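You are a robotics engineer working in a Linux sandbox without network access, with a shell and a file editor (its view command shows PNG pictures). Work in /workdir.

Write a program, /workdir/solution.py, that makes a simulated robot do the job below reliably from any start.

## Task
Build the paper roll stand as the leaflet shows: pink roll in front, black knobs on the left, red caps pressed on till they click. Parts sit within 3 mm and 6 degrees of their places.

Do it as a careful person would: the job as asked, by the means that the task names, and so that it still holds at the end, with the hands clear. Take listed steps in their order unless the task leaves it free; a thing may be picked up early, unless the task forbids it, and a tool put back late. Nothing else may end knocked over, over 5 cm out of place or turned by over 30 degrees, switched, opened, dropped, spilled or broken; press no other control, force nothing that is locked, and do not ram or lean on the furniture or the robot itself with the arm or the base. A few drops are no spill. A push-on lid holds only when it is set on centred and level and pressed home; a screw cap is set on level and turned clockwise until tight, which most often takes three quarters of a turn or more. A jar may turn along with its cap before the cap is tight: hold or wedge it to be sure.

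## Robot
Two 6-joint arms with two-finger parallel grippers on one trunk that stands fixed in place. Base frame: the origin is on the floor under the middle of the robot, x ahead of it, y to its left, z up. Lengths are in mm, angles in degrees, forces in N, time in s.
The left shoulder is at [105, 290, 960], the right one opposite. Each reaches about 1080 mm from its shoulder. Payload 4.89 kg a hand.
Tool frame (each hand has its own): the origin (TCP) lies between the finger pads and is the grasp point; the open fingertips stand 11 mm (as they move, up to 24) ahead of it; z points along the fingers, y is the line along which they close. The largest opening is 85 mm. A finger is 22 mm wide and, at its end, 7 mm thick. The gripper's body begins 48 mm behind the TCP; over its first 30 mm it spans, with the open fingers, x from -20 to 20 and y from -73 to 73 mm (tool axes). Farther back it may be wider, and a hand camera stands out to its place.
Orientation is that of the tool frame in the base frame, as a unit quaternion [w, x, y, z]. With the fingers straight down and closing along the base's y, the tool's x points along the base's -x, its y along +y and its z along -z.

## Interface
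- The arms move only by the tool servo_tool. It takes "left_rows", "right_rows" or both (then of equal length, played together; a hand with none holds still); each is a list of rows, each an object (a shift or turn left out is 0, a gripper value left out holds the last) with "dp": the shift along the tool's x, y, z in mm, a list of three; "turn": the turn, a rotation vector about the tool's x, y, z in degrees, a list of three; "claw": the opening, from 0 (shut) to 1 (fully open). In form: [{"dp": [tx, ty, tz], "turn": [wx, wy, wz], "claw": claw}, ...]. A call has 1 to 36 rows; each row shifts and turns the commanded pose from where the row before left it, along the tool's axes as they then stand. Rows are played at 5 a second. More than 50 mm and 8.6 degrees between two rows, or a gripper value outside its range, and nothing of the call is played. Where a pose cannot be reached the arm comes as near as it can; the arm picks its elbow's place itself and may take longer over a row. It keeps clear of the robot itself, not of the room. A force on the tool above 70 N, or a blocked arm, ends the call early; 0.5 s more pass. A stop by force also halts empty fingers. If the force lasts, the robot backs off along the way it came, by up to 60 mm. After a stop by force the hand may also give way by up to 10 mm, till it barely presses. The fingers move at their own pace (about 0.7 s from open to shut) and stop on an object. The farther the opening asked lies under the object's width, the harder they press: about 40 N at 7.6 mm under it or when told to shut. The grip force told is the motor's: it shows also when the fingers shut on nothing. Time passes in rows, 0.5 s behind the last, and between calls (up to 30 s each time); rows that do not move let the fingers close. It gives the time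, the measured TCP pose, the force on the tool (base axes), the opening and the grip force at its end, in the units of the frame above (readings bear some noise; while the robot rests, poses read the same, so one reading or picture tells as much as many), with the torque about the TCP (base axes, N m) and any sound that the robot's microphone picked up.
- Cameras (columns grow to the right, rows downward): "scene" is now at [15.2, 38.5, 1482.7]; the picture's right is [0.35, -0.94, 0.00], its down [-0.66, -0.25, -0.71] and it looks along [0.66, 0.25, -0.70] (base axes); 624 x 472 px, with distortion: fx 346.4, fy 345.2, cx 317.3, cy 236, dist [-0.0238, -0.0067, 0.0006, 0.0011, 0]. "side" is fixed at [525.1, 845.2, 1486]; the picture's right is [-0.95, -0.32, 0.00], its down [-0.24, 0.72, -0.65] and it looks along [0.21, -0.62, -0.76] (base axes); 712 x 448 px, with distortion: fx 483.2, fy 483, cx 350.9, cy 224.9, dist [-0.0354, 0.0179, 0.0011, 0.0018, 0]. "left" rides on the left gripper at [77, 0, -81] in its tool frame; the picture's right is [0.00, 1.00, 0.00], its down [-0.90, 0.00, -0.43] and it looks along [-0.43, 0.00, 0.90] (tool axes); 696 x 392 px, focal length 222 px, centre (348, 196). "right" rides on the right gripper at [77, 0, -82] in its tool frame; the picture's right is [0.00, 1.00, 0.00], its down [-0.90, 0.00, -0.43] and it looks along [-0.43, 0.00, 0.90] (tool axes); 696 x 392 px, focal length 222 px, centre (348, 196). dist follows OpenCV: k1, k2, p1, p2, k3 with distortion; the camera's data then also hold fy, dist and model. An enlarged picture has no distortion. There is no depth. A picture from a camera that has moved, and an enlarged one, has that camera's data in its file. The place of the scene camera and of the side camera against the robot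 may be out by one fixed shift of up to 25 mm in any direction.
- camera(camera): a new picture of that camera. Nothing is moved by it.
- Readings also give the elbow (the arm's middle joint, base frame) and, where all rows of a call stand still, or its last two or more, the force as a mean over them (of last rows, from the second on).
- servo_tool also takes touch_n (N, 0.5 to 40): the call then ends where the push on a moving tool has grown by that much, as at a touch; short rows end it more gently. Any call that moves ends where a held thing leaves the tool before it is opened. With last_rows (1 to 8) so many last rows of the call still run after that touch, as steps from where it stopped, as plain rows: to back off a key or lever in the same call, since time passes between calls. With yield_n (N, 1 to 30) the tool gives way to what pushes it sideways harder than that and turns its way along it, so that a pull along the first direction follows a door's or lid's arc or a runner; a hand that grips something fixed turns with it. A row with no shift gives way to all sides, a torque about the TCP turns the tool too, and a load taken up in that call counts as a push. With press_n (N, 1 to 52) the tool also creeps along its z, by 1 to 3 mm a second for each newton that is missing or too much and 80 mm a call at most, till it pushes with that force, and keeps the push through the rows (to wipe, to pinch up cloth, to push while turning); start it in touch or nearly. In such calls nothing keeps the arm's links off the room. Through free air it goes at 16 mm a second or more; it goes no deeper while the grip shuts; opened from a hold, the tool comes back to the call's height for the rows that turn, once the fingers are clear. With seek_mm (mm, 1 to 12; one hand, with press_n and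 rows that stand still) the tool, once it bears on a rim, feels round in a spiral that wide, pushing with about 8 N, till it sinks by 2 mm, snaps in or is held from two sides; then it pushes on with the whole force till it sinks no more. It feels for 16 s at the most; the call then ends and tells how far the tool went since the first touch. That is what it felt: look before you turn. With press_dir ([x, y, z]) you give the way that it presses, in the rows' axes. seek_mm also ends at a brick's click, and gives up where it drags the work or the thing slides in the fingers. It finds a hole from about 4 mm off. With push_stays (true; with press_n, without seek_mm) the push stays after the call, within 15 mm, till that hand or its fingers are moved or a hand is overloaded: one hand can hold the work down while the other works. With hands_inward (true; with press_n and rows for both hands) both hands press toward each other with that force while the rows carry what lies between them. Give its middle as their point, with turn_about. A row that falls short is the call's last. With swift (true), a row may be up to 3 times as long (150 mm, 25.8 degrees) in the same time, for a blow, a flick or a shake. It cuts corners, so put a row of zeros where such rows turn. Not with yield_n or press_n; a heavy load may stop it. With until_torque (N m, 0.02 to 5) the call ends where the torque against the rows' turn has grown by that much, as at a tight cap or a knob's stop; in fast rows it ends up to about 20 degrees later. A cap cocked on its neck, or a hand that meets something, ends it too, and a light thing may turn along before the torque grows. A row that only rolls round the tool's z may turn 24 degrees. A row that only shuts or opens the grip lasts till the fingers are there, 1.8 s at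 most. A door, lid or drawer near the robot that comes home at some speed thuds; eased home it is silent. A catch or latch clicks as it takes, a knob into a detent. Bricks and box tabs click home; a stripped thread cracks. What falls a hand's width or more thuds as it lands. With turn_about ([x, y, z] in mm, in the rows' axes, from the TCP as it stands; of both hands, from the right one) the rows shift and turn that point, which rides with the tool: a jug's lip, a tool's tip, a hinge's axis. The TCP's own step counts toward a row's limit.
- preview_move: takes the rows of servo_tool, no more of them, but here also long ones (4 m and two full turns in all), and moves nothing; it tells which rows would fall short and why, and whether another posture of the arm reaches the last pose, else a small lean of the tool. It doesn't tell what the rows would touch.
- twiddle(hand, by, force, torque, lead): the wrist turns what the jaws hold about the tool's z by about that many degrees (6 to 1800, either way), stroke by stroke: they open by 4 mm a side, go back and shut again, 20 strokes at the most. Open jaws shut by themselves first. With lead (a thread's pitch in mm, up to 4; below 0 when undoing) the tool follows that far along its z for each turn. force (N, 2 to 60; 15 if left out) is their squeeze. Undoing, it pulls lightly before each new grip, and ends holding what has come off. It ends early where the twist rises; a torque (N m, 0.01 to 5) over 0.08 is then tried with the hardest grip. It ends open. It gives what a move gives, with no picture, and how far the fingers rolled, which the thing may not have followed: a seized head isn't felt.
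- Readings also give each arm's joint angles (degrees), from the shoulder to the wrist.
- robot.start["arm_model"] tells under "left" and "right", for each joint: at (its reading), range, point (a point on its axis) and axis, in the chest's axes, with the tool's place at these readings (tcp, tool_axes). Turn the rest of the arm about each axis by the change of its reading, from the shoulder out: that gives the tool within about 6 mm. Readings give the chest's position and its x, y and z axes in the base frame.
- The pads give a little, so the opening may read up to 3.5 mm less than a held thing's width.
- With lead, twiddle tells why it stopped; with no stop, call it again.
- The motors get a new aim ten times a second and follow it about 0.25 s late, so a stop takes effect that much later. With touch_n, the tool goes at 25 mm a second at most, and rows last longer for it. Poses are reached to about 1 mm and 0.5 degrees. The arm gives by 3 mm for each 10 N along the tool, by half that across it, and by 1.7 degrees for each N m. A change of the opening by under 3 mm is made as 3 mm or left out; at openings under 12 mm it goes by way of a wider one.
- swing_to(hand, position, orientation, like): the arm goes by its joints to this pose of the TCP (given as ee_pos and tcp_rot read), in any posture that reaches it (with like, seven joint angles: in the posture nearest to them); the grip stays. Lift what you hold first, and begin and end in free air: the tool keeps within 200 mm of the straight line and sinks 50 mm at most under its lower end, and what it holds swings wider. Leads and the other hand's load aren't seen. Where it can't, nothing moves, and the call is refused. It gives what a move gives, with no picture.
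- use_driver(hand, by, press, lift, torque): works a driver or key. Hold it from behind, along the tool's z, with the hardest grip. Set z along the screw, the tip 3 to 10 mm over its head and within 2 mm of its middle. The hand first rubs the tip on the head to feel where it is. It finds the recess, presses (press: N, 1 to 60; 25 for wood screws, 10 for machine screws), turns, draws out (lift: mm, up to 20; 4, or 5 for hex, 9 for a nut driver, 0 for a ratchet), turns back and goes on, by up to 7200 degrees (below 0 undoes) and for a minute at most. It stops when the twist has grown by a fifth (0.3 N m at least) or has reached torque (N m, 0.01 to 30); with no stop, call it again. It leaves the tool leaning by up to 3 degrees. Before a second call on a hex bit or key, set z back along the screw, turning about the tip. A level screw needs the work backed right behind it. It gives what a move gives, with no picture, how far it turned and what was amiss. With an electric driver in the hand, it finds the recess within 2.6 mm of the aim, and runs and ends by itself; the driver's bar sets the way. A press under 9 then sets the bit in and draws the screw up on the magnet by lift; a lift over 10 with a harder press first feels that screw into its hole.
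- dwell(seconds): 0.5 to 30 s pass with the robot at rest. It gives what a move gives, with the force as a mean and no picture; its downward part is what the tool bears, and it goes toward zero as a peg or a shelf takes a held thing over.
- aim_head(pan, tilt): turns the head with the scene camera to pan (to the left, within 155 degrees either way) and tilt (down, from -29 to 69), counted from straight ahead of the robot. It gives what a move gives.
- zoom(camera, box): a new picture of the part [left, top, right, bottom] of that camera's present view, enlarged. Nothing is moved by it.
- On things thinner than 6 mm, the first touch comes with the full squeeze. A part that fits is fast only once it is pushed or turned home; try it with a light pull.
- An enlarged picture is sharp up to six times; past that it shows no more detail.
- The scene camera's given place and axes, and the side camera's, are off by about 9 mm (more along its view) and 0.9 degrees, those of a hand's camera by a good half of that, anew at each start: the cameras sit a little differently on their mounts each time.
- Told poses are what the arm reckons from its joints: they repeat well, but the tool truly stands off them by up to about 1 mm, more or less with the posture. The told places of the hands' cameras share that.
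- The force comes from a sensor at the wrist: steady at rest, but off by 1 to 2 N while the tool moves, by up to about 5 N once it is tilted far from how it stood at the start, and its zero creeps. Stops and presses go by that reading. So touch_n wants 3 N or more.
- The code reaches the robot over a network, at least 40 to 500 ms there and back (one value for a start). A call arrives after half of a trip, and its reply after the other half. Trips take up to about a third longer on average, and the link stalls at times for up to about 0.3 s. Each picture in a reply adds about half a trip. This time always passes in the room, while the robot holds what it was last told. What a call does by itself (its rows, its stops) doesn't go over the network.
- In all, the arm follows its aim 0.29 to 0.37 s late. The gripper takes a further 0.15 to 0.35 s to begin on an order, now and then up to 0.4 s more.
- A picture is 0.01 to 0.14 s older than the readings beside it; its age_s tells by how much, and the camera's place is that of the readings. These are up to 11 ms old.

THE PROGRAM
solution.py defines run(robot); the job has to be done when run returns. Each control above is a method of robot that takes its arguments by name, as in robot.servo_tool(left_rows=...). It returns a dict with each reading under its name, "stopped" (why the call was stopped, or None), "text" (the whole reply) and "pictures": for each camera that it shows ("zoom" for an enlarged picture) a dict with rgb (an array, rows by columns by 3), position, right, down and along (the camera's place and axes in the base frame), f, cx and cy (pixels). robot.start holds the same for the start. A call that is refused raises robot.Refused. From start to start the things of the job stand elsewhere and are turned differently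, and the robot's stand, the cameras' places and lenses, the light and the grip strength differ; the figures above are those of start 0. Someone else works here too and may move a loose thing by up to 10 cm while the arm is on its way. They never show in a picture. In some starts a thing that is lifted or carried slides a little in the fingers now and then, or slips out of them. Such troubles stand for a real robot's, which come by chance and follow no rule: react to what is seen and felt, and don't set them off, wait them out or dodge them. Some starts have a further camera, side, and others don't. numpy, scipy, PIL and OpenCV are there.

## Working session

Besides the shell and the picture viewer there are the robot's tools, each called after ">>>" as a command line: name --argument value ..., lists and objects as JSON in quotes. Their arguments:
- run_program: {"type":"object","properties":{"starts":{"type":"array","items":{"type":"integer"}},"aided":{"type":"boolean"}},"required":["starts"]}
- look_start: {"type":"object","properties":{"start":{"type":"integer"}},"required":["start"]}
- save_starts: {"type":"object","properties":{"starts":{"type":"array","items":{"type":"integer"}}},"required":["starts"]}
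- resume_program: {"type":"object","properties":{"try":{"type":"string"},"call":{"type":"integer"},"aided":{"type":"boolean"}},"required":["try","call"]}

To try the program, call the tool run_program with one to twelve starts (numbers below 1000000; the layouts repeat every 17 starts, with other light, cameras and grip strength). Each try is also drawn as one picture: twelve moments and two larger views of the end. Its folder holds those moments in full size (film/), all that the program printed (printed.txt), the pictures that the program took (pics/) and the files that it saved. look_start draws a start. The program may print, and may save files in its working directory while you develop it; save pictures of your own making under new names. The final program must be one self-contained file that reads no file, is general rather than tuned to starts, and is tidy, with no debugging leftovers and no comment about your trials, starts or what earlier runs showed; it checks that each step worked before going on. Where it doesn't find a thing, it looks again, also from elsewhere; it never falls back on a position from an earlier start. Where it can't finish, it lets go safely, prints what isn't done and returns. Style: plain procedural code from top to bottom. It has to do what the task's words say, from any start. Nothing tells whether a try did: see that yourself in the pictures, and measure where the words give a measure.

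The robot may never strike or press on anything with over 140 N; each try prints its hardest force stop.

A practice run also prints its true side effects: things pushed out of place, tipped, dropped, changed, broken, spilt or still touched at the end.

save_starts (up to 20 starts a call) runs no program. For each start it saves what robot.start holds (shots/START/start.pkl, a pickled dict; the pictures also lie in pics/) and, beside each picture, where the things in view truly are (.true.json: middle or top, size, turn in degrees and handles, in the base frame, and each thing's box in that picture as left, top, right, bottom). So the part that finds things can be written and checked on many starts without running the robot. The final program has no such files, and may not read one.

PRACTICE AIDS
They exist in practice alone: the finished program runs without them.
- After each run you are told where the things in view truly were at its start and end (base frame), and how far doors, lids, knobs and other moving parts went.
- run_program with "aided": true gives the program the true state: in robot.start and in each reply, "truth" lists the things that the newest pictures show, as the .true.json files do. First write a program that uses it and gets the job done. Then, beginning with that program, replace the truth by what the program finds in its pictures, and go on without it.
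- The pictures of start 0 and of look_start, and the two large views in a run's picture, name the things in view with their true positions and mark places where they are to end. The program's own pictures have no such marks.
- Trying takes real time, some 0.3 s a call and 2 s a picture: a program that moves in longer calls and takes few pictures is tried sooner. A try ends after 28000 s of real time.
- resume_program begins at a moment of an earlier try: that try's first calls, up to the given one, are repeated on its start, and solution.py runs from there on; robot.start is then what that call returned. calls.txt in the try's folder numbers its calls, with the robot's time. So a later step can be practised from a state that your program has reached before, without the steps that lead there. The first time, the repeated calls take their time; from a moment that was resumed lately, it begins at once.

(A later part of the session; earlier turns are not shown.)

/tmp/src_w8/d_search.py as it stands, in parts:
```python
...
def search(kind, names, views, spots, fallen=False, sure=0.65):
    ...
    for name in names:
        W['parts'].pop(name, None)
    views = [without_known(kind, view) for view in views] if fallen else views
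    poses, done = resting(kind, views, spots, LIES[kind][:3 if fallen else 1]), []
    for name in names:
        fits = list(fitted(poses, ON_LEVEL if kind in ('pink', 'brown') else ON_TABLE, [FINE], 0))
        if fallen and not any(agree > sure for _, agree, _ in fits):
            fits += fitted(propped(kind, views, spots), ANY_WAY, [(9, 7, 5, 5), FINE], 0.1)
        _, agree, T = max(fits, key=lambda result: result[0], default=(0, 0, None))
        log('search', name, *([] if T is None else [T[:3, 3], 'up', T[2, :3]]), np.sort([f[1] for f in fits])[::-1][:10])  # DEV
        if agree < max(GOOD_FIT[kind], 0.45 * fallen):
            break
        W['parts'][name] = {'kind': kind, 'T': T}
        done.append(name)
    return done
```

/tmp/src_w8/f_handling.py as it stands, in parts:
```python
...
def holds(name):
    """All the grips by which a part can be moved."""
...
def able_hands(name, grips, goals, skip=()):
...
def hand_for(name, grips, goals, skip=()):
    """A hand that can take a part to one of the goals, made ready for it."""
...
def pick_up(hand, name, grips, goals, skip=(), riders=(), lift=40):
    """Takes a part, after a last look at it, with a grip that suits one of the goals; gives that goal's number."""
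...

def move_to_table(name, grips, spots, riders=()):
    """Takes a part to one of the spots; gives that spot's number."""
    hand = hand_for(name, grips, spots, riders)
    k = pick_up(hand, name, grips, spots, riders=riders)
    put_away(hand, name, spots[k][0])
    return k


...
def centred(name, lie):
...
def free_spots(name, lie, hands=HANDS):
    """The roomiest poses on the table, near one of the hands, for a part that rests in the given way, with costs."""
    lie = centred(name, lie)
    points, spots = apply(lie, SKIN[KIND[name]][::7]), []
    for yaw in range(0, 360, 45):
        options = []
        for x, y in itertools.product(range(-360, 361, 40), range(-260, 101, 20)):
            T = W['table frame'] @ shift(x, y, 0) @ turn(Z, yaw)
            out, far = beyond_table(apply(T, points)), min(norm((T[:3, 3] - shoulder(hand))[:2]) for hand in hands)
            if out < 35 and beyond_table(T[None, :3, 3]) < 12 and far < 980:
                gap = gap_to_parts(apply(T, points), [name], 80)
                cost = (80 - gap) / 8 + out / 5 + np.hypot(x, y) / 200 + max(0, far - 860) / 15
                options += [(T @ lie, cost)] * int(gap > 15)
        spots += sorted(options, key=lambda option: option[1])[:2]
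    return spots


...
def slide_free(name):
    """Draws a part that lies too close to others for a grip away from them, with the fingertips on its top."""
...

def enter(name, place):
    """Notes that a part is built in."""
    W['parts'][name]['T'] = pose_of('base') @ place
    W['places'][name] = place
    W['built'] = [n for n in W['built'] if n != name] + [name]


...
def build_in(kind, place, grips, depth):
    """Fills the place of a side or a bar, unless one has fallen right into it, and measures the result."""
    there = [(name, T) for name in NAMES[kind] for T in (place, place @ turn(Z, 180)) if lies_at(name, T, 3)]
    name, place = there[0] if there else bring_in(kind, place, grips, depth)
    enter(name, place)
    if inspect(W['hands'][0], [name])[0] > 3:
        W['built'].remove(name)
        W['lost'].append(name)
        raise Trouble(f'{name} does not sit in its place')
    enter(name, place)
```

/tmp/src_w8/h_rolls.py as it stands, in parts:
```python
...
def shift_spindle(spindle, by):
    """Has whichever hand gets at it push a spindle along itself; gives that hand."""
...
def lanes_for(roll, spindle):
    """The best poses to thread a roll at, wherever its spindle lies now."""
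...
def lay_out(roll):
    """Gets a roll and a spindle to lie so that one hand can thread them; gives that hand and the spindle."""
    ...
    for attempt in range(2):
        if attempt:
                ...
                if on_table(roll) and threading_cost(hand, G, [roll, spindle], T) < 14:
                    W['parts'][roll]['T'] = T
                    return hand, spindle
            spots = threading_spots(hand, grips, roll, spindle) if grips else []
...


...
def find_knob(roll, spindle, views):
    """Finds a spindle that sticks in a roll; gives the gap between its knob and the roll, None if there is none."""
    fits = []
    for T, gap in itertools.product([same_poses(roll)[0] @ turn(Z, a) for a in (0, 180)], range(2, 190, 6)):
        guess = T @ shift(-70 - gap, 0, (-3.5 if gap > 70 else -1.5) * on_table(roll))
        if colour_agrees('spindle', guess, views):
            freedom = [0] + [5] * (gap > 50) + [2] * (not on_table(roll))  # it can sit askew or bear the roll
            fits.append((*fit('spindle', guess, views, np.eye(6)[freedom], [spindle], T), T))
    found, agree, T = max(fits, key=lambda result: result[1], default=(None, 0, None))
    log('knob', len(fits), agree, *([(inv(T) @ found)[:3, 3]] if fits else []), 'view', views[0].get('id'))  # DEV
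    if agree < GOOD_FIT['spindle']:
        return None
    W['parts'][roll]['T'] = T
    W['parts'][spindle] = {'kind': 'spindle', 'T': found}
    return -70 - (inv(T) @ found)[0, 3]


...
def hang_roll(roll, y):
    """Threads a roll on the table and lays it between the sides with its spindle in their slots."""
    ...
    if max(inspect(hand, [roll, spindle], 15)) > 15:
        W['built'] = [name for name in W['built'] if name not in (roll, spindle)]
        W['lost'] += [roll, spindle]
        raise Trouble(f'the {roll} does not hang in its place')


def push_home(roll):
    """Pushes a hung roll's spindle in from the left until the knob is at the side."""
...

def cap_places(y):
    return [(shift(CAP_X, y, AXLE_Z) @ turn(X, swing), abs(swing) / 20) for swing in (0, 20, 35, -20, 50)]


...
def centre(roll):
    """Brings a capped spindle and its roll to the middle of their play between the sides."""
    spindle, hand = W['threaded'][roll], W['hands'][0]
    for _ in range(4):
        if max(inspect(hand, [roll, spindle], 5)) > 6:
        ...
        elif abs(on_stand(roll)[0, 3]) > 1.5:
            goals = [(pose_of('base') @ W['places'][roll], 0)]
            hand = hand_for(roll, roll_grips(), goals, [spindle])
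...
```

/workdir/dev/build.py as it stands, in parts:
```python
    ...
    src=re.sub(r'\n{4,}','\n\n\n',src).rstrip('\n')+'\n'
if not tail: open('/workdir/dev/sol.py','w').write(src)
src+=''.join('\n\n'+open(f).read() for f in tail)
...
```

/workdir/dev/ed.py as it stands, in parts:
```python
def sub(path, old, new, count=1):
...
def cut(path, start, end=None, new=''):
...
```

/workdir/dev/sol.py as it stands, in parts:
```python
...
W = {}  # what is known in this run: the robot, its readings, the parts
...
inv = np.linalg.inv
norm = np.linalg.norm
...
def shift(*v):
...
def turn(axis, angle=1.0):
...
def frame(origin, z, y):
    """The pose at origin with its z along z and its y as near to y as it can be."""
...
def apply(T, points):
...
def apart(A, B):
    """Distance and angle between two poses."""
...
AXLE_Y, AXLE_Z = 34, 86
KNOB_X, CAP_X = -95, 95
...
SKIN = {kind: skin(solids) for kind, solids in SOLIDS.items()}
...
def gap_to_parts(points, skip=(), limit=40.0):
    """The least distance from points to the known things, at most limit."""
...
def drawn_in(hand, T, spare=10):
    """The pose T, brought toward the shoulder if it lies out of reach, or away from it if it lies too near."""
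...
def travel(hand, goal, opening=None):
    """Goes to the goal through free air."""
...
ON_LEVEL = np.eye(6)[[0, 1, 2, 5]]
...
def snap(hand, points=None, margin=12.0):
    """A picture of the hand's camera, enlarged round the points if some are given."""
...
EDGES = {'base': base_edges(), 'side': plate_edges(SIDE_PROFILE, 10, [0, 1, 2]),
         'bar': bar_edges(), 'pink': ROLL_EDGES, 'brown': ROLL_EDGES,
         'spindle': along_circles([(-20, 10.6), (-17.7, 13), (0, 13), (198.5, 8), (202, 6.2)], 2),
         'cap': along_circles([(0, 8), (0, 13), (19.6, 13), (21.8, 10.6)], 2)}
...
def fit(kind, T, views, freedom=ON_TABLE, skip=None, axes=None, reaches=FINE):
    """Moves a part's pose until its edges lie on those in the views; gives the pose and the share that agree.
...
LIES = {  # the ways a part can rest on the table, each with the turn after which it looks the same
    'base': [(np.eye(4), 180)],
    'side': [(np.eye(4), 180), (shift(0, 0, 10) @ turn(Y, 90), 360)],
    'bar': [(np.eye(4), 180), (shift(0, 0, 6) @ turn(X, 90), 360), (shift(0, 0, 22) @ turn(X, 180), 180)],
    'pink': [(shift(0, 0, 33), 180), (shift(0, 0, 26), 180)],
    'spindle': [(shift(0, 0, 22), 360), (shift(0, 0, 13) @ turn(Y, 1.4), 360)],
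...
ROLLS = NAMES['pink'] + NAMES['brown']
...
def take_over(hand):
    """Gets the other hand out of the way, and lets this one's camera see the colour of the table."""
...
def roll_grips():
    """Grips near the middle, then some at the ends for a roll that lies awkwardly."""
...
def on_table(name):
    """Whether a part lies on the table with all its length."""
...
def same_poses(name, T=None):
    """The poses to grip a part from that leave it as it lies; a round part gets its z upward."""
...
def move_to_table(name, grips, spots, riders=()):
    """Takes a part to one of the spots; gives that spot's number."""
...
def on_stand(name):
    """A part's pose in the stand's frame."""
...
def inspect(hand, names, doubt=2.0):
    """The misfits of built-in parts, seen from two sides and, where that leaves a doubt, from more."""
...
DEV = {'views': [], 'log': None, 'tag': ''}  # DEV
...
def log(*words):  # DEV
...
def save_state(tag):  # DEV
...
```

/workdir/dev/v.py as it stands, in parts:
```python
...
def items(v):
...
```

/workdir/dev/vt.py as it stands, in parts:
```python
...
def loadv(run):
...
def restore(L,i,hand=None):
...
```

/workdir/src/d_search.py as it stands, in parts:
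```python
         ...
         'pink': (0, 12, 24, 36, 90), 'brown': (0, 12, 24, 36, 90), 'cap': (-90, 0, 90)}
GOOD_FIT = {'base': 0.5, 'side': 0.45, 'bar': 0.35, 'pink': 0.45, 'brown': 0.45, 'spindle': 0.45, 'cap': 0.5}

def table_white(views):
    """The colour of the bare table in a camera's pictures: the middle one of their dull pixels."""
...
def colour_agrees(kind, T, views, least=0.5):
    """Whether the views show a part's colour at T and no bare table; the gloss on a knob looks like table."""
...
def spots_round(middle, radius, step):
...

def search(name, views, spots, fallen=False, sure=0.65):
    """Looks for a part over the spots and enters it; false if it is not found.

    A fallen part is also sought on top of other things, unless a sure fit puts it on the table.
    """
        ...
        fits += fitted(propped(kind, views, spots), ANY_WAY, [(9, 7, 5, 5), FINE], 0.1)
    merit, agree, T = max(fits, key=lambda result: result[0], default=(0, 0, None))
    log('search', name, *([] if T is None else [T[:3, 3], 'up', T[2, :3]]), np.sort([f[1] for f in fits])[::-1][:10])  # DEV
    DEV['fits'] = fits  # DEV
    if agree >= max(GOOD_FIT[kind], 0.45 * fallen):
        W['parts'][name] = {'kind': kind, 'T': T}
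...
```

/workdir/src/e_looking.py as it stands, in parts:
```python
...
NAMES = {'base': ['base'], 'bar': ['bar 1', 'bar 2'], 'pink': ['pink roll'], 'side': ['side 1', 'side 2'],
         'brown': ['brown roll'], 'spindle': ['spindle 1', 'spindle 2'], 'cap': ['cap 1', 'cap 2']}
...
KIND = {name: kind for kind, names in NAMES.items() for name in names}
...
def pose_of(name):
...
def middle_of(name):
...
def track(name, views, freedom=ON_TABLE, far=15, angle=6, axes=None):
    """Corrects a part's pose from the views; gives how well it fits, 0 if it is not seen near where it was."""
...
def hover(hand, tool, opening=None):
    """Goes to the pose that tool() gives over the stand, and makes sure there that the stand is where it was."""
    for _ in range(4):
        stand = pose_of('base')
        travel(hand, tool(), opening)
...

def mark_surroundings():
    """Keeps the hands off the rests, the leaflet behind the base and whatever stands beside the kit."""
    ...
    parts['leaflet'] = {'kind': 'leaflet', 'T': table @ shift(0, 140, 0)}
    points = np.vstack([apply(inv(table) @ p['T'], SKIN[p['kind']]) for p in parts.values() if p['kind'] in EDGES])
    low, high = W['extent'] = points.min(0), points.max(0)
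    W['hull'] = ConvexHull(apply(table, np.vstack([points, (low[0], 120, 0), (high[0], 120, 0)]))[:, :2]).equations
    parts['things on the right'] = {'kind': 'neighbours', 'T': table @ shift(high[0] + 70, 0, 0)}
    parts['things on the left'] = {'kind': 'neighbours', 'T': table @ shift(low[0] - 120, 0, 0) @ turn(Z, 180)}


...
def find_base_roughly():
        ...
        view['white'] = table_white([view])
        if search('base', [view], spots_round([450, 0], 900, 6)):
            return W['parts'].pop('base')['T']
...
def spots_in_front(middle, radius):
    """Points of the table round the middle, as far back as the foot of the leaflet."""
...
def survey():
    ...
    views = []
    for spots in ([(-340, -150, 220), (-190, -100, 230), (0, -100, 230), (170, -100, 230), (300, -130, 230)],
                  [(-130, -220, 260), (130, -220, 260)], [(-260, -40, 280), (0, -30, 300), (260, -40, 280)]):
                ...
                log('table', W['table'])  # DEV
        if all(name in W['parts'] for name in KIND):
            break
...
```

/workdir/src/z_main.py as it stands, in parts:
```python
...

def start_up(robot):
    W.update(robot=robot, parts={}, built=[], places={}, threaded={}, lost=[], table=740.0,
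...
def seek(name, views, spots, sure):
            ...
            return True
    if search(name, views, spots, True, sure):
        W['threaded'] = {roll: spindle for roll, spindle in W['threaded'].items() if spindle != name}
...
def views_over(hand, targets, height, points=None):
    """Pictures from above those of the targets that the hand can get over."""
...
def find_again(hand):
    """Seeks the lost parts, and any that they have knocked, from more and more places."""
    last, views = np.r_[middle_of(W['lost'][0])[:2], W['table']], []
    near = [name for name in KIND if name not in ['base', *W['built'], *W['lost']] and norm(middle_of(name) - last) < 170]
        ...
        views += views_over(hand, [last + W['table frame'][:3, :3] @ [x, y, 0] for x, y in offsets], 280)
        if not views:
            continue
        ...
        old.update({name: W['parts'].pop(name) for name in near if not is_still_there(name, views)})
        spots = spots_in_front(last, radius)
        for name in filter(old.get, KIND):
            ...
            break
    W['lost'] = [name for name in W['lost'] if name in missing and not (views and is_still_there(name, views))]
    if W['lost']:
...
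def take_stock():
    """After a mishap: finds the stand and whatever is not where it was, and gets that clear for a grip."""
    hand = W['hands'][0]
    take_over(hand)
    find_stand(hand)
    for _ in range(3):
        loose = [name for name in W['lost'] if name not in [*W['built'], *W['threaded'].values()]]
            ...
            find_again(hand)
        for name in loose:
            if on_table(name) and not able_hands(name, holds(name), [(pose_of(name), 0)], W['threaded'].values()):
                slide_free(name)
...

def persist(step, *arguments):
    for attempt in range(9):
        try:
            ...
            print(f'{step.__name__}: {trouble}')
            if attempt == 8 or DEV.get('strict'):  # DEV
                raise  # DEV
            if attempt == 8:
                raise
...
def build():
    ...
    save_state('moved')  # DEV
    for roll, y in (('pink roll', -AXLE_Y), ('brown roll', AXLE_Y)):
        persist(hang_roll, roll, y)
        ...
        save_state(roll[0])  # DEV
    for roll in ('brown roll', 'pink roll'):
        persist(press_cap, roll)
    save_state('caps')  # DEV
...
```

View /workdir/pics/a.png

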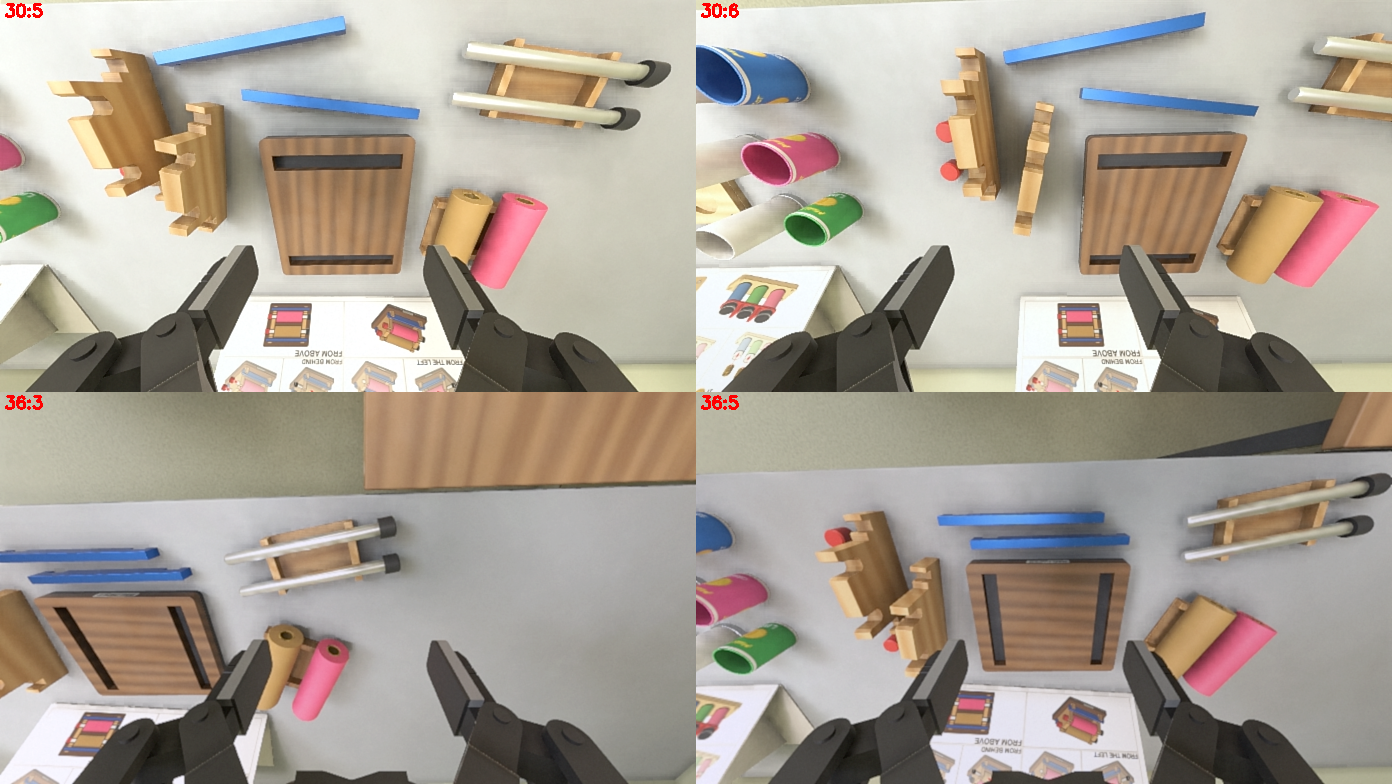

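```bash
cd /workdir; export OMP_NUM_THREADS=1; cat > /tmp/e.py <<'E'
import sys; sys.path.insert(0,'/workdir/dev')
from ed import *
sub('d_search.py','def search(name, views, spots, fallen=False, sure=0.65):\n    """Looks for a part over the spots and enters it; false if it is not found.\n',
 'def search(name, views, spots, least, fallen=False, sure=0.65):\n    """Looks for a part over the spots and enters it if at least that share of its edges agree; else gives false.\n')
sub('d_search.py',"    if agree >= max(GOOD_FIT[kind], 0.45 * fallen):","    if agree >= least:")
sub('d_search.py',"    merit, agree, T = max(fits","    _, agree, T = max(fits")
sub('d_search.py',"GOOD_FIT = {'base': 0.5,","GOOD_FIT = {'base': 0.4,")
sub('e_looking.py',"spots_round([450, 0], 900, 6))","spots_round([450, 0], 900, 6), 0.5)")
cut('e_looking.py',"    for spots in ([(-340","        if all(name in W['parts'] for name in KIND)","""    for allowance, places in ((0, [(-340, -150, 220), (-190, -100, 230), (0, -100, 230), (170, -100, 230), (300, -130, 230)]),
                              (0.06, [(-130, -220, 260), (130, -220, 260)]),
                              (0.12, [(-260, -40, 280), (0, -30, 300), (260, -40, 280)])):
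        for place in places:
            travel(hand, drawn_in(hand, frame(apply(table, place), -Z, -table[:3, 0]), 20), 85)
            views.append(snap(hand))
        W[hand]['white'] = table_white(views)
        for name in [name for name in KIND if name not in W['parts']]:
            if search(name, views, spots_in_front(table[:3, 3], 520), GOOD_FIT[KIND[name]] - allowance) and name == 'base':
                W['parts']['base']['T'] = fit('base', pose_of('base'), views, ON_LEVEL)[0]
                W['table'] = pose_of('base')[2, 3]
                log('table', W['table'])  # DEV
""")
sub('z_main.py',"search(name, views, spots, True, sure)","search(name, views, spots, max(0.45, GOOD_FIT[KIND[name]]), True, sure)")
# neighbours
sub('e_looking.py',"""    parts['things on the right'] = {'kind': 'neighbours', 'T': table @ shift(high[0] + 70, 0, 0)}
    parts['things on the left'] = {'kind': 'neighbours', 'T': table @ shift(low[0] - 120, 0, 0) @ turn(Z, 180)}
""","""    mark_neighbours()
""")
sub('e_looking.py',"""def mark_surroundings():""","""def kit_points():
    \"\"\"Points on all the parts, in the table's frame.\"\"\"
    return np.vstack([apply(inv(W['table frame']) @ pose_of(name), SKIN[kind]) for name, kind in KIND.items()])


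def mark_neighbours():
    \"\"\"Whatever stands beside the kit begins some way off it, and beyond any part that has strayed there.\"\"\"
    (low, high), x = W['extent'], kit_points()[:, 0]
    right, left = shift(max(high[0] + 70, x.max() + 15), 0, 0), shift(min(low[0] - 120, x.min() - 15), 0, 0) @ turn(Z, 180)
    for name, T in (('things on the right', right), ('things on the left', left)):
        W['parts'][name] = {'kind': 'neighbours', 'T': W['table frame'] @ T}


def mark_surroundings():""")
sub('e_looking.py',"    points = np.vstack([apply(inv(table) @ p['T'], SKIN[p['kind']]) for p in parts.values() if p['kind'] in EDGES])\n","    points = kit_points()\n")
# find_again
cut('z_main.py',"    last, views = np.r_","        if not views:","""    table, last, views = W['table frame'], middle_of(W['lost'][0]), []
    here = shift(*(last - table[:3, 3])[:2], 0) @ table
    near = [name for name in KIND if name not in ['base', *W['built'], *W['lost']] and norm((middle_of(name) - last)[:2]) < 170]
    missing = set(W['lost'])
    for origin, radius, offsets in ((here, 220, [(60, 20), (-60, -100)]), (here, 360, [(190, -60), (-190, 0)]),
                                    (table, 600, [(-330, -90), (-110, -120), (110, -120), (330, -90)])):
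        views += views_over(hand, apply(origin, [(x, y, 0) for x, y in offsets]), 280)
""")
sub('z_main.py',"spots = spots_in_front(last, radius)","spots = spots_in_front(origin[:3, 3], radius)")
sub('z_main.py',"""    W['lost'] = [name for name in W['lost'] if name in missing""","""    mark_neighbours()
    W['lost'] = [name for name in W['lost'] if name in missing""")
# knob
cut('h_rolls.py',"    fits = []\n    for T, gap in itertools.product([same_poses","    W['parts'][roll]['T'] = T\n    W['parts'][spindle] = {","""    fits = []
    for T, gap in itertools.product([same_poses(roll)[0] @ turn(Z, a) for a in (0, 180)], range(2, 190, 6)):
        guess = T @ shift(-70 - gap, 0, (-3.5 if gap > 70 else -1.5) * on_table(roll))
        freedom = [0] + [5] * (gap > 50) + [2] * (not on_table(roll))  # it can sit askew or bear the roll
        found, agree = fit('spindle', guess, views, np.eye(6)[freedom], [spindle], T)
        fits.append((agree + 0.12 * colour_agrees('spindle', found, views), found, T))
    merit, found, T = max(fits, key=lambda result: result[0])
    DEV['fits'] = fits  # DEV
    log('knob', merit, (inv(T) @ found)[:3, 3], 'view', views[0].get('id'))  # DEV
    if merit < 0.57:
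        return None
""")
sub('h_rolls.py',"""            hand = W['hands'][0]
            move_to_table(roll, roll_grips(), lanes_for(roll, spindle), [spindle])
""","""            hand = W['hands'][0]
            lanes = [(T @ turn(Z, 180 * (by < 0)), cost) for T, cost in lanes_for(roll, spindle)]
            move_to_table(roll, roll_grips(), lanes, [spindle])
""")
cut('h_rolls.py',"    for _ in range(4):\n        if max(inspect(hand, [roll, spindle], 5)) > 6:","            goals = [(pose_of('base') @ W['places'][roll], 0)]","""    for allowed in (1.5, 1.5, 1.5, 2, 2.5):
        if max(inspect(hand, [roll, spindle], 5)) > 6:
            break
        if on_stand(spindle)[0, 3] < KNOB_X - 1 and not pushed:
            hand, pushed = shift_spindle(spindle, KNOB_X + 0.5 - on_stand(spindle)[0, 3]), True
        elif abs(on_stand(roll)[0, 3]) > allowed:
""")
sub('h_rolls.py',"""between the sides.\"\"\"
    spindle, hand = W['threaded'][roll], W['hands'][0]
    for allowed""","""between the sides.\"\"\"
    spindle, hand, pushed = W['threaded'][roll], W['hands'][0], False
    for allowed""")
E
python /tmp/e.py; python dev/build.py
cat > dev/k.py <<'E'
import sys,re,io,time; sys.path.insert(0,'/workdir/dev')
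from vt import *
def one(d):
    L=loadv(d); out=[]; lines=open(d+'/log.txt').read().split('\n'); seen=set()
    for k,l in enumerate(lines):
        m=re.search(r'knob (\d+) ([\d.]+) (?:\[ *(\S+).*)?view (\d+)',l); t=re.search(r'track (\w+ roll)',lines[k-1])
        if not m or not t or int(m[4]) in seen or len(seen)>5: continue
        i=int(m[4]); seen.add(i); v=restore(L,i); DEV['log']=io.StringIO(); roll=t[1]
        sp=min(NAMES['spindle'],key=lambda n:norm(middle_of(n)-middle_of(roll))); W['parts'].pop(sp)
        track(roll,[v],far=30,angle=15); t0=time.process_time(); g=find_knob(roll,sp,[v])
        F=sorted(DEV['fits'],key=lambda f:-f[0]); bad=[f for f in F if apart(f[1],F[0][1])[0]>5]
        out.append(f"{F[0][0]:.2f}/{bad[0][0]:.2f}"+('' if g is not None and m[3] and abs(-70-g-float(m[3]))<1.5 else f'({m[3]}->{g if g is None else round(-70-g,1)})'))
    return d.split('/')[-1]+' '+' '.join(out)+f' {time.process_time()-t0:.1f}s'
from multiprocessing import Pool
with Pool(2) as p:
    for l in p.imap(one,sorted(glob.glob('/workdir/runs/028*'))+glob.glob('/workdir/runs/029_start1[12][78]')+sorted(glob.glob('/workdir/runs/026_start10[0-6]'))): print(l,flush=True)
E
timeout 560 python dev/k.py
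```

```text
2437 lines
028_start131 0.83/0.55 0.90/0.35 0.87/0.62 0.85/0.40 1.0s
028_start132 0.91/0.64 0.71/0.41 0.88/0.59 0.79/0.41 0.8s
028_start133 0.97/0.68 0.85/0.51 0.89/0.59 0.84/0.53 0.8s
028_start134 0.94/0.59 0.71/0.38 0.96/0.71 0.75/0.40 0.8s
028_start135 0.80/0.59 0.70/0.38 0.84/0.57 0.82/0.41 1.0s
028_start136 0.89/0.56 0.70/0.38 0.82/0.56 0.77/0.43 0.8s
028_start137 0.91/0.65 0.83/0.42 0.94/0.66 0.92/0.44 0.8s
028_start138 0.93/0.62 0.80/0.33 0.86/0.64 0.85/0.38 0.81/0.42 0.8s
028_start139 0.94/0.63 0.83/0.40 0.98/0.73 0.87/0.41 0.8s
028_start140 1.01/0.63 0.84/0.36 0.83/0.51 0.85/0.40 0.8s
028_start141 0.87/0.68 0.87/0.49 0.99/0.71 0.81/0.46 0.8s
028_start142 0.85/0.59 0.70/0.46 0.94/0.63 0.73/0.40 0.8s
029_start117 0.84/0.60 0.74/0.40 0.74/0.44 0.82/0.80 0.63/0.41 0.69/0.38 0.8s
029_start118 0.79/0.58 0.83/0.46 0.81/0.69 0.84/0.47 1.1s
029_start128 0.76/0.57 0.71/0.30(None->-97.2) 0.62/0.30(None->-97.2) 0.70/0.30(None->-97.5) 0.69/0.32(None->-97.1) 0.64/0.33(None->-97.1) 0.8s
026_start100 0.87/0.66 0.80/0.44 0.91/0.66 0.80/0.44 0.8smultiprocessing.pool.RemoteTraceback: 
"""
Traceback (most recent call last):
  File "/workdir/dev/k.py", line 13, in one
    return d.split('/')[-1]+' '+' '.join(out)+f' {time.process_time()-t0:.1f}s'
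                                                                      ^^
UnboundLocalError: cannot access local variable 't0' where it is not associated with a value
"""

The above exception was the direct cause of the following exception:

Traceback (most recent call last):
  File "/workdir/dev/k.py", line 16, in <module>
    for l in p.imap(one,sorted(glob.glob('/workdir/runs/028*'))+glob.glob('/workdir/runs/029_start1[12][78]')+sorted(glob.glob('/workdir/runs/026_start10[0-6]'))): print(l,flush=True)
             ~~~~~~^^^^^^^^^^^^^^^^^^^^^^^^^^^^^^^^^^^^^^^^^^^^^^^^^^^^^^^^^^^^^^^^^^^^^^^^^^^^^^^^^^^^^^^^^^^^^^^^^^^^^^^^^^^^^^^^^^^^^^^^^^^^^^^^^^^^^^^^^^^^^^^
UnboundLocalError: cannot access local variable 't0' where it is not associated with a value
```

```bash
cd /workdir; export OMP_NUM_THREADS=1; cat > /tmp/e.py <<'E'
import sys; sys.path.insert(0,'/workdir/dev')
from ed import *
sub('f_handling.py',"""    lie = centred(name, lie)
    points, spots = apply(lie, SKIN[KIND[name]][::7]), []
""","""    lie, group, spots = centred(name, lie), [name, *riders_of(name)], []
    points = np.vstack([apply(lie @ inv(pose_of(name)) @ pose_of(n), SKIN[KIND[n]][::7]) for n in group])
""")
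sub('f_handling.py',"gap = gap_to_parts(apply(T, points), [name], 80)","gap = gap_to_parts(apply(T, points), group, 80)")
sub('f_handling.py',"""def move_to_table(name, grips, spots, riders=()):
    \"\"\"Takes a part to one of the spots; gives that spot's number.\"\"\"
    hand = hand_for(name, grips, spots, riders)
    k = pick_up(hand, name, grips, spots, riders=riders)
""","""def riders_of(name):
    \"\"\"What goes along with a part: the spindle in a roll.\"\"\"
    return [W['threaded'][name]] if name in W['threaded'] else []


def move_to_table(name, grips, spots):
    \"\"\"Takes a part to one of the spots; gives that spot's number.\"\"\"
    hand = hand_for(name, grips, spots, riders_of(name))
    k = pick_up(hand, name, grips, spots, riders=riders_of(name))
""")
sub('h_rolls.py',"move_to_table(roll, roll_grips(), lanes, [spindle])","move_to_table(roll, roll_grips(), lanes)")
sub('h_rolls.py',"""        W['built'] = [name for name in W['built'] if name not in (roll, spindle)]
""","""        strike_off(roll, spindle)
""")
sub('f_handling.py',"        W['built'].remove(name)\n","        strike_off(name)\n")
sub('f_handling.py',"""def enter(name, place):
    \"\"\"Notes that a part is built in.\"\"\"
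    W['parts'][name]['T'] = pose_of('base') @ place
    W['places'][name] = place
    W['built'] = [n for n in W['built'] if n != name] + [name]
""","""def strike_off(*names):
    W['built'] = [name for name in W['built'] if name not in names]


def enter(name, place):
    \"\"\"Notes that a part is built in.\"\"\"
    W['parts'][name]['T'] = pose_of('base') @ place
    W['places'][name] = place
    strike_off(name)
    W['built'].append(name)
""")
sub('h_rolls.py',"def cap_places(","""def hang_rolls():
    for roll, y in zip(ROLLS, (-AXLE_Y, AXLE_Y)):
        if roll not in W['built']:
            hang_roll(roll, y)
        push_home(roll)


def dig_out(name):
    \"\"\"Takes the pink roll down again for a part that has fallen in beside it, and lays both on the table.\"\"\"
    strike_off(ROLLS[0], *riders_of(ROLLS[0]))
    for part in (ROLLS[0], name):
        move_to_table(part, holds(part), free_spots(part, LIES[KIND[part]][1][0], W['hands'][:1]))


def cap_places(""")
cut('z_main.py',"        for name in loose:\n","def persist(","""        stuck = [name for name in loose if not able_hands(name, holds(name), [(pose_of(name), 0)], riders_of(name))]
        if not stuck:
            return
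        if not on_table(stuck[0]) and [roll for roll in ROLLS if roll in W['built']] == ROLLS[:1]:
            dig_out(stuck[0])
        else:
            slide_free(stuck[0])
        take_over(hand)


""")
cut('z_main.py',"    for roll, y in (('pink roll', -AXLE_Y)","    for roll in ('brown roll', 'pink roll'):\n        persist(press_cap","""    persist(hang_rolls)
    save_state('rolls')  # DEV
""")
sub('z_main.py',"    for attempt in range(9):","    for attempt in range(ATTEMPTS):")
sub('z_main.py',"if attempt == 8 or DEV","if attempt == ATTEMPTS - 1 or DEV")
sub('z_main.py',"if attempt == 8:","if attempt == ATTEMPTS - 1:")
sub('z_main.py',"def start_up(robot):","ATTEMPTS = 10  # at each step\n\n\ndef start_up(robot):")
E
python /tmp/e.py; python dev/build.py; timeout 300 python dev/dry.py 0 11; python dev/build.py append dev/t_drop.py
```

```text
2465 lines
0 left built 10 drags 0 t 537 cpu 29 ok
11 right built 10 drags 3 t 630 cpu 47 ok
2495 lines
```

>>> run_program --starts '[112,113,117,128,130,143]'

```text
start 112: the program ran to its end; ended at 400 s after 174 calls; force stops 0; side effects: none; picture: runs/030_start112/film.png
truly, at the start (base frame, mm): roll stand base middle [903.0, 218.0, 752.0], turned -98.0 degrees; slotted side middle [849.0, 53.0, 787.0], turned -82.0 degrees; notched bar middle [692.0, 170.0, 751.0], turned -88.0 degrees; slotted side middle [788.0, -11.0, 787.0], turned -91.0 degrees; notched bar middle [749.0, 267.0, 751.0], turned -95.0 degrees; pink bag paper roll middle [908.0, 526.0, 775.0], turned -91.0 degrees; spindle middle [742.0, 511.0, 762.0], turned 4.0 degrees; brown bag paper roll middle [906.0, 451.0, 775.0], turned -91.0 degrees; spindle middle [790.0, 515.0, 762.0], turned -175.0 degrees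; spindle cap middle [797.0, -122.0, 751.0], turned -68.0 degrees; spindle cap middle [932.0, -58.0, 751.0], turned -161.0 degrees; blue sleeve middle [717.0, -245.0, 774.0], turned -90.0 degrees; plain tube middle [717.0, -330.0, 787.0], turned -90.0 degrees; pink sleeve middle [805.0, -245.0, 774.0], turned -90.0 degrees; plain tube middle [805.0, -330.0, 787.0], turned -90.0 degrees; spindle rest middle [766.0, 513.0, 751.0], turned 4.0 degrees
truly, at the end (base frame, mm): roll stand base middle [893.0, 235.0, 752.0], turned -93.0 degrees; slotted side middle [897.0, 318.0, 797.0], turned -93.0 degrees; notched bar middle [692.0, 170.0, 751.0], turned -88.0 degrees; slotted side middle [888.0, 152.0, 797.0], turned -93.0 degrees; notched bar middle [749.0, 267.0, 751.0], turned -95.0 degrees; pink bag paper roll middle [908.0, 526.0, 775.0], turned -91.0 degrees; spindle middle [742.0, 511.0, 762.0], turned 4.0 degrees; brown bag paper roll middle [906.0, 451.0, 775.0], turned -91.0 degrees; spindle middle [790.0, 515.0, 762.0], turned -175.0 degrees; spindle cap middle [797.0, -122.0, 751.0], turned -68.0 degrees; spindle cap middle [932.0, -58.0, 751.0], turned -161.0 degrees; spindle rest middle [766.0, 513.0, 751.0], turned 4.0 degrees; roll cradle middle [907.0, 489.0, 750.0], turned -91.0 degrees; plain tube middle [717.0, -330.0, 787.0], turned -90.0 degrees; blue sleeve middle [717.0, -245.0, 774.0], turned -90.0 degrees
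bring_within_reach: the fingers met something on their way to the stand
build_in: neither hand can take bar 1 where it is to go
build_in: neither hand can take bar 1 where it is to go
build_in: neither hand can take bar 1 where it is to go
build_in: neither hand can take bar 1 where it is to go
build_in: neither hand can take bar 1 where it is to go
build_in: neither hand can take bar 1 where it is to go
build_in: neither hand can take bar 1 where it is to go
build_in: neither hand can take bar 1 where it is to go
build_in: neither hand can take bar 1 where it is to go
build_in: neither hand can take bar 1 where it is to go
Not finished: neither hand can take bar 1 where it is to go.  Parts not built in: bar 1, bar 2, pink roll, brown roll, spindle 1, spindle 2, cap 1, cap 2

start 113: the program ran to its end; ended at 1812 s after 719 calls; force stops 0; side effects: none; picture: runs/030_start113/film.png
truly, at the start (base frame, mm): roll stand base middle [763.0, -521.0, 752.0], turned -45.0 degrees; slotted side middle [590.0, -590.0, 787.0], turned -148.0 degrees; notched bar middle [544.0, -431.0, 751.0], turned -127.0 degrees; slotted side middle [511.0, -595.0, 787.0], turned -135.0 degrees; notched bar middle [652.0, -415.0, 751.0], turned -142.0 degrees; pink bag paper roll middle [968.0, -376.0, 775.0], turned -142.0 degrees; spindle middle [806.0, -206.0, 762.0], turned -53.0 degrees; brown bag paper roll middle [909.0, -422.0, 775.0], turned -142.0 degrees; spindle middle [836.0, -245.0, 762.0], turned 128.0 degrees; spindle cap middle [477.0, -629.0, 751.0], turned -135.0 degrees; spindle cap middle [510.0, -670.0, 751.0], turned 92.0 degrees; pink sleeve middle [361.0, -778.0, 774.0], turned -135.0 degrees; green sleeve middle [423.0, -840.0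, 774.0], turned -135.0 degrees
truly, at the end (base frame, mm): roll stand base middle [670.0, -472.0, 752.0], turned -111.0 degrees; slotted side middle [699.0, -394.0, 797.0], turned -111.0 degrees; notched bar middle [736.0, -497.0, 786.0], turned 69.0 degrees; slotted side middle [640.0, -549.0, 797.0], turned -111.0 degrees; notched bar middle [603.0, -446.0, 786.0], turned 69.0 degrees; pink bag paper roll middle [637.0, -461.0, 824.0], turned 159.0 degrees; spindle middle [639.0, -456.0, 826.0], turned -21.0 degrees; brown bag paper roll middle [701.0, -485.0, 824.0], turned 159.0 degrees; spindle middle [703.0, -479.0, 826.0], turned -21.0 degrees; spindle cap middle [664.0, -582.0, 826.0], turned 159.0 degrees; spindle cap middle [595.0, -689.0, 753.0], turned -179.0 degrees; green sleeve middle [423.0, -840.0, 774.0], turned -135.0 degrees; pink sleeve middle [361.0, -778.0, 774.0], turned -135.0 degrees; blue sleeve middle [298.0, -716.0, 774.0], turned -135.0 degrees; plain tube middle [363.0, -900.0, 787.0], turned -135.0 degrees; plain tube middle [301.0, -838.0, 787.0], turned -135.0 degrees
build_in: side 1 slipped (test)
build_in: side 2 slipped (test)
press_cap: cap 2 slipped (test)
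press_cap: cap 2 is not where it was
press_cap: cap 2 did not stay where it was laid
press_cap: cap 2 is not where it was
press_cap: cap 2 is not where it was
press_cap: cap 2 is not where it was
press_cap: cap 2 cannot be got at
press_cap: the fingers met something on their way to cap 2
press_cap: the fingers met something on their way to cap 2
press_cap: the fingers met something on their way to cap 2
Not finished: the fingers met something on their way to cap 2.  Parts not built in: cap 2

start 117: the program ran to its end; ended at 1007 s after 439 calls; force stops 0; side effects: none; picture: runs/030_start117/film.png
truly, at the start (base frame, mm): roll stand base middle [821.0, 201.0, 752.0], turned -93.0 degrees; slotted side middle [750.0, 47.0, 787.0], turned -94.0 degrees; notched bar middle [648.0, 220.0, 751.0], turned -91.0 degrees; slotted side middle [755.0, -14.0, 787.0], turned -90.0 degrees; notched bar middle [692.0, 220.0, 751.0], turned -90.0 degrees; pink bag paper roll middle [827.0, 478.0, 775.0], turned -91.0 degrees; spindle middle [665.0, 462.0, 762.0], turned -4.0 degrees; brown bag paper roll middle [825.0, 403.0, 775.0], turned -91.0 degrees; spindle middle [713.0, 459.0, 762.0], turned 177.0 degrees; spindle cap middle [740.0, -82.0, 751.0], turned -16.0 degrees; spindle cap middle [910.0, -44.0, 751.0], turned -157.0 degrees; blue sleeve middle [667.0, -245.0, 774.0], turned -90.0 degrees; spindle rest middle [689.0, 461.0, 751.0], turned -4.0 degrees; pink sleeve middle [755.0, -245.0, 774.0], turned -90.0 degrees; plain tube middle [667.0, -330.0, 787.0], turned -90.0 degrees; plain tube middle [755.0, -330.0, 787.0], turned -90.0 degrees
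truly, at the end (base frame, mm): roll stand base middle [821.0, 201.0, 752.0], turned -93.0 degrees; slotted side middle [826.0, 283.0, 797.0], turned -94.0 degrees; notched bar middle [750.0, 205.0, 786.0], turned -93.0 degrees; slotted side middle [817.0, 118.0, 797.0], turned -93.0 degrees; notched bar middle [892.0, 196.0, 786.0], turned -93.0 degrees; pink bag paper roll middle [787.0, 202.0, 824.0], turned 177.0 degrees; spindle middle [788.0, 207.0, 826.0], turned 177.0 degrees; brown bag paper roll middle [855.0, 198.0, 824.0], turned 177.0 degrees; spindle middle [856.0, 203.0, 826.0], turned -3.0 degrees; spindle cap middle [782.0, 97.0, 826.0], turned -3.0 degrees; spindle cap middle [849.0, 93.0, 826.0], turned 177.0 degrees; paper roll stand leaflet middle [1105.0, 172.0, 873.0], turned -104.0 degrees; green sleeve middle [843.0, -245.0, 774.0], turned -90.0 degrees; pink sleeve middle [755.0, -245.0, 774.0], turned -90.0 degrees; plain tube middle [667.0, -330.0, 787.0], turned -90.0 degrees; roll cradle middle [826.0, 441.0, 750.0], turned -91.0 degrees
build_in: bar 2 slipped (test)
hang_rolls: brown roll slipped (test)
hang_rolls: brown roll slipped (test)
press_cap: cap 2 is not where it was
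press_cap: cap 2 cannot be got at
The stand is built.

start 128: the program ran to its end; ended at 718 s after 302 calls; force stops 0; side effects: rolls bar1 on the floor; picture: runs/030_start128/film.png
truly, at the start (base frame, mm): roll stand base middle [699.0, -476.0, 752.0], turned -134.0 degrees; slotted side middle [555.0, -552.0, 787.0], turned -138.0 degrees; notched bar middle [648.0, -252.0, 751.0], turned -127.0 degrees; slotted side middle [548.0, -645.0, 787.0], turned -152.0 degrees; notched bar middle [626.0, -353.0, 751.0], turned -141.0 degrees; pink bag paper roll middle [935.0, -337.0, 775.0], turned -123.0 degrees; spindle middle [848.0, -153.0, 762.0], turned -38.0 degrees; brown bag paper roll middle [894.0, -400.0, 775.0], turned -123.0 degrees; spindle middle [886.0, -183.0, 762.0], turned 143.0 degrees; spindle cap middle [367.0, -630.0, 751.0], turned 12.0 degrees; spindle cap middle [483.0, -713.0, 751.0], turned -29.0 degrees; blue sleeve middle [263.0, -680.0, 774.0], turned -135.0 degrees; pink sleeve middle [325.0, -742.0, 774.0], turned -135.0 degrees; plain tube middle [203.0, -740.0, 787.0], turned -135.0 degrees; green sleeve middle [387.0, -805.0, 774.0], turned -135.0 degrees; plain tube middle [265.0, -803.0, 787.0], turned -135.0 degrees
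truly, at the end (base frame, mm): roll stand base middle [699.0, -476.0, 752.0], turned -134.0 degrees; slotted side middle [758.0, -416.0, 797.0], turned -134.0 degrees; notched bar middle [645.0, -249.0, 751.0], turned -130.0 degrees; slotted side middle [642.0, -535.0, 797.0], turned -134.0 degrees; notched bar middle [452.0, -107.0, 6.0], turned 127.0 degrees; pink bag paper roll middle [935.0, -337.0, 775.0], turned -123.0 degrees; spindle middle [848.0, -154.0, 762.0], turned 143.0 degrees; brown bag paper roll middle [894.0, -400.0, 775.0], turned -123.0 degrees; spindle middle [886.0, -183.0, 762.0], turned 143.0 degrees; spindle cap middle [367.0, -630.0, 751.0], turned 12.0 degrees; spindle cap middle [483.0, -713.0, 751.0], turned -29.0 degrees; pink sleeve middle [325.0, -742.0, 774.0], turned -135.0 degrees; blue sleeve middle [263.0, -680.0, 774.0], turned -135.0 degrees; green sleeve middle [387.0, -805.0, 774.0], turned -135.0 degrees; plain tube middle [265.0, -803.0, 787.0], turned -135.0 degrees; plain tube middle [203.0, -740.0, 787.0], turned -135.0 degrees
build_in: bar 1 slipped out of the fingers
build_in: bar 1 slipped (test)
build_in: bar 1 slipped (test)
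build_in: bar 1 slipped (test)
build_in: bar 1 was not found
build_in: bar 1 was not found
build_in: bar 1 was not found
build_in: bar 1 was not found
build_in: bar 1 was not found
build_in: bar 1 was not found
Not finished: bar 1 was not found.  Parts not built in: bar 1, bar 2, pink roll, brown roll, spindle 1, spindle 2, cap 1, cap 2

start 130: the program ran to its end; ended at 555 s after 197 calls; force stops 0; side effects: rolls bar0 on the floor; picture: runs/030_start130/film.png
truly, at the start (base frame, mm): roll stand base middle [763.0, -521.0, 752.0], turned -45.0 degrees; slotted side middle [590.0, -590.0, 787.0], turned -148.0 degrees; notched bar middle [544.0, -431.0, 751.0], turned -127.0 degrees; slotted side middle [511.0, -595.0, 787.0], turned -135.0 degrees; notched bar middle [652.0, -415.0, 751.0], turned -142.0 degrees; pink bag paper roll middle [968.0, -376.0, 775.0], turned -142.0 degrees; spindle middle [806.0, -206.0, 762.0], turned -53.0 degrees; brown bag paper roll middle [909.0, -422.0, 775.0], turned -142.0 degrees; spindle middle [836.0, -245.0, 762.0], turned 128.0 degrees; spindle cap middle [477.0, -629.0, 751.0], turned -135.0 degrees; spindle cap middle [510.0, -670.0, 751.0], turned 92.0 degrees; pink sleeve middle [361.0, -778.0, 774.0], turned -135.0 degrees; blue sleeve middle [298.0, -716.0, 774.0], turned -135.0 degrees; green sleeve middle [423.0, -840.0, 774.0], turned -135.0 degrees; plain tube middle [301.0, -838.0, 787.0], turned -135.0 degrees; plain tube middle [238.0, -776.0, 787.0], turned -135.0 degrees
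truly, at the end (base frame, mm): roll stand base middle [763.0, -521.0, 752.0], turned -45.0 degrees; slotted side middle [704.0, -462.0, 797.0], turned 135.0 degrees; notched bar middle [491.0, 101.0, 6.0], turned -126.0 degrees; slotted side middle [822.0, -580.0, 797.0], turned -45.0 degrees; notched bar middle [656.0, -417.0, 751.0], turned -139.0 degrees; pink bag paper roll middle [968.0, -376.0, 775.0], turned -142.0 degrees; spindle middle [806.0, -206.0, 762.0], turned -53.0 degrees; brown bag paper roll middle [909.0, -422.0, 775.0], turned -142.0 degrees; spindle middle [836.0, -245.0, 762.0], turned 128.0 degrees; spindle cap middle [477.0, -629.0, 751.0], turned -135.0 degrees; spindle cap middle [510.0, -670.0, 751.0], turned 92.0 degrees; spindle rest middle [821.0, -226.0, 751.0], turned -53.0 degrees; roll cradle middle [939.0, -399.0, 750.0], turned -142.0 degrees
build_in: side 2 slipped (test)
build_in: side 1 slipped out of the fingers
build_in: bar 1 slipped (test)
build_in: the left hand fell short of its goal
build_in: bar 1 slipped (test)
build_in: the left hand fell short of its goal
build_in: the left hand fell short of its goal
build_in: the left hand fell short of its goal
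build_in: the left hand fell short of its goal
build_in: the left hand fell short of its goal
build_in: the left hand fell short of its goal
build_in: the left hand fell short of its goal
Not finished: the left hand fell short of its goal.  Parts not built in: bar 1, bar 2, pink roll, brown roll, spindle 1, spindle 2, cap 1, cap 2

start 143: the program ran to its end; ended at 1331 s after 348 calls; force stops 0; side effects: rolls spindle0 on the floor; picture: runs/030_start143/film.png
truly, at the start (base frame, mm): roll stand base middle [876.0, 218.0, 752.0], turned -98.0 degrees; slotted side middle [764.0, 53.0, 787.0], turned -95.0 degrees; notched bar middle [654.0, 244.0, 751.0], turned -94.0 degrees; slotted side middle [747.0, -26.0, 787.0], turned -88.0 degrees; notched bar middle [699.0, 224.0, 751.0], turned -94.0 degrees; pink bag paper roll middle [937.0, 498.0, 775.0], turned -104.0 degrees; spindle middle [687.0, 492.0, 762.0], turned 13.0 degrees; brown bag paper roll middle [919.0, 426.0, 775.0], turned -104.0 degrees; spindle middle [734.0, 503.0, 762.0], turned -166.0 degrees; spindle cap middle [690.0, -102.0, 751.0], turned -75.0 degrees; spindle cap middle [891.0, 16.0, 751.0], turned -102.0 degrees; spindle rest middle [711.0, 498.0, 751.0], turned 13.0 degrees; blue sleeve middle [667.0, -245.0, 774.0], turned -90.0 degrees; pink sleeve middle [755.0, -245.0, 774.0], turned -90.0 degrees; plain tube middle [667.0, -330.0, 787.0], turned -90.0 degrees; plain tube middle [755.0, -330.0, 787.0], turned -90.0 degrees
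truly, at the end (base frame, mm): roll stand base middle [857.0, 219.0, 752.0], turned -101.0 degrees; slotted side middle [872.0, 301.0, 797.0], turned -101.0 degrees; notched bar middle [788.0, 233.0, 786.0], turned 79.0 degrees; slotted side middle [842.0, 138.0, 797.0], turned -101.0 degrees; notched bar middle [927.0, 206.0, 786.0], turned 79.0 degrees; pink bag paper roll middle [786.0, -23.0, 766.0], turned -143.0 degrees; spindle middle [265.0, 452.0, 11.0], turned -79.0 degrees; brown bag paper roll middle [919.0, 426.0, 775.0], turned -104.0 degrees; spindle middle [735.0, 504.0, 762.0], turned 14.0 degrees; spindle cap middle [690.0, -102.0, 751.0], turned -75.0 degrees; spindle cap middle [891.0, 16.0, 751.0], turned -102.0 degrees; pink sleeve middle [755.0, -245.0, 774.0], turned -90.0 degrees; blue sleeve middle [667.0, -245.0, 774.0], turned -90.0 degrees; green sleeve middle [843.0, -245.0, 774.0], turned -90.0 degrees; plain tube middle [755.0, -330.0, 787.0], turned -90.0 degrees; plain tube middle [667.0, -330.0, 787.0], turned -90.0 degrees
build_in: side 1 slipped (test)
build_in: side 2 slipped (test)
hang_rolls: spindle 2 slipped (test)
hang_rolls: spindle 2 was not found
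hang_rolls: spindle 2 was not found
hang_rolls: spindle 2 was not found
hang_rolls: spindle 2 was not found
hang_rolls: spindle 2 was not found
hang_rolls: spindle 2 was not found
hang_rolls: spindle 2 was not found
hang_rolls: spindle 2 was not found
hang_rolls: spindle 2 was not found
Not finished: spindle 2 was not found.  Parts not built in: pink roll, brown roll, spindle 1, spindle 2, cap 1, cap 2
```

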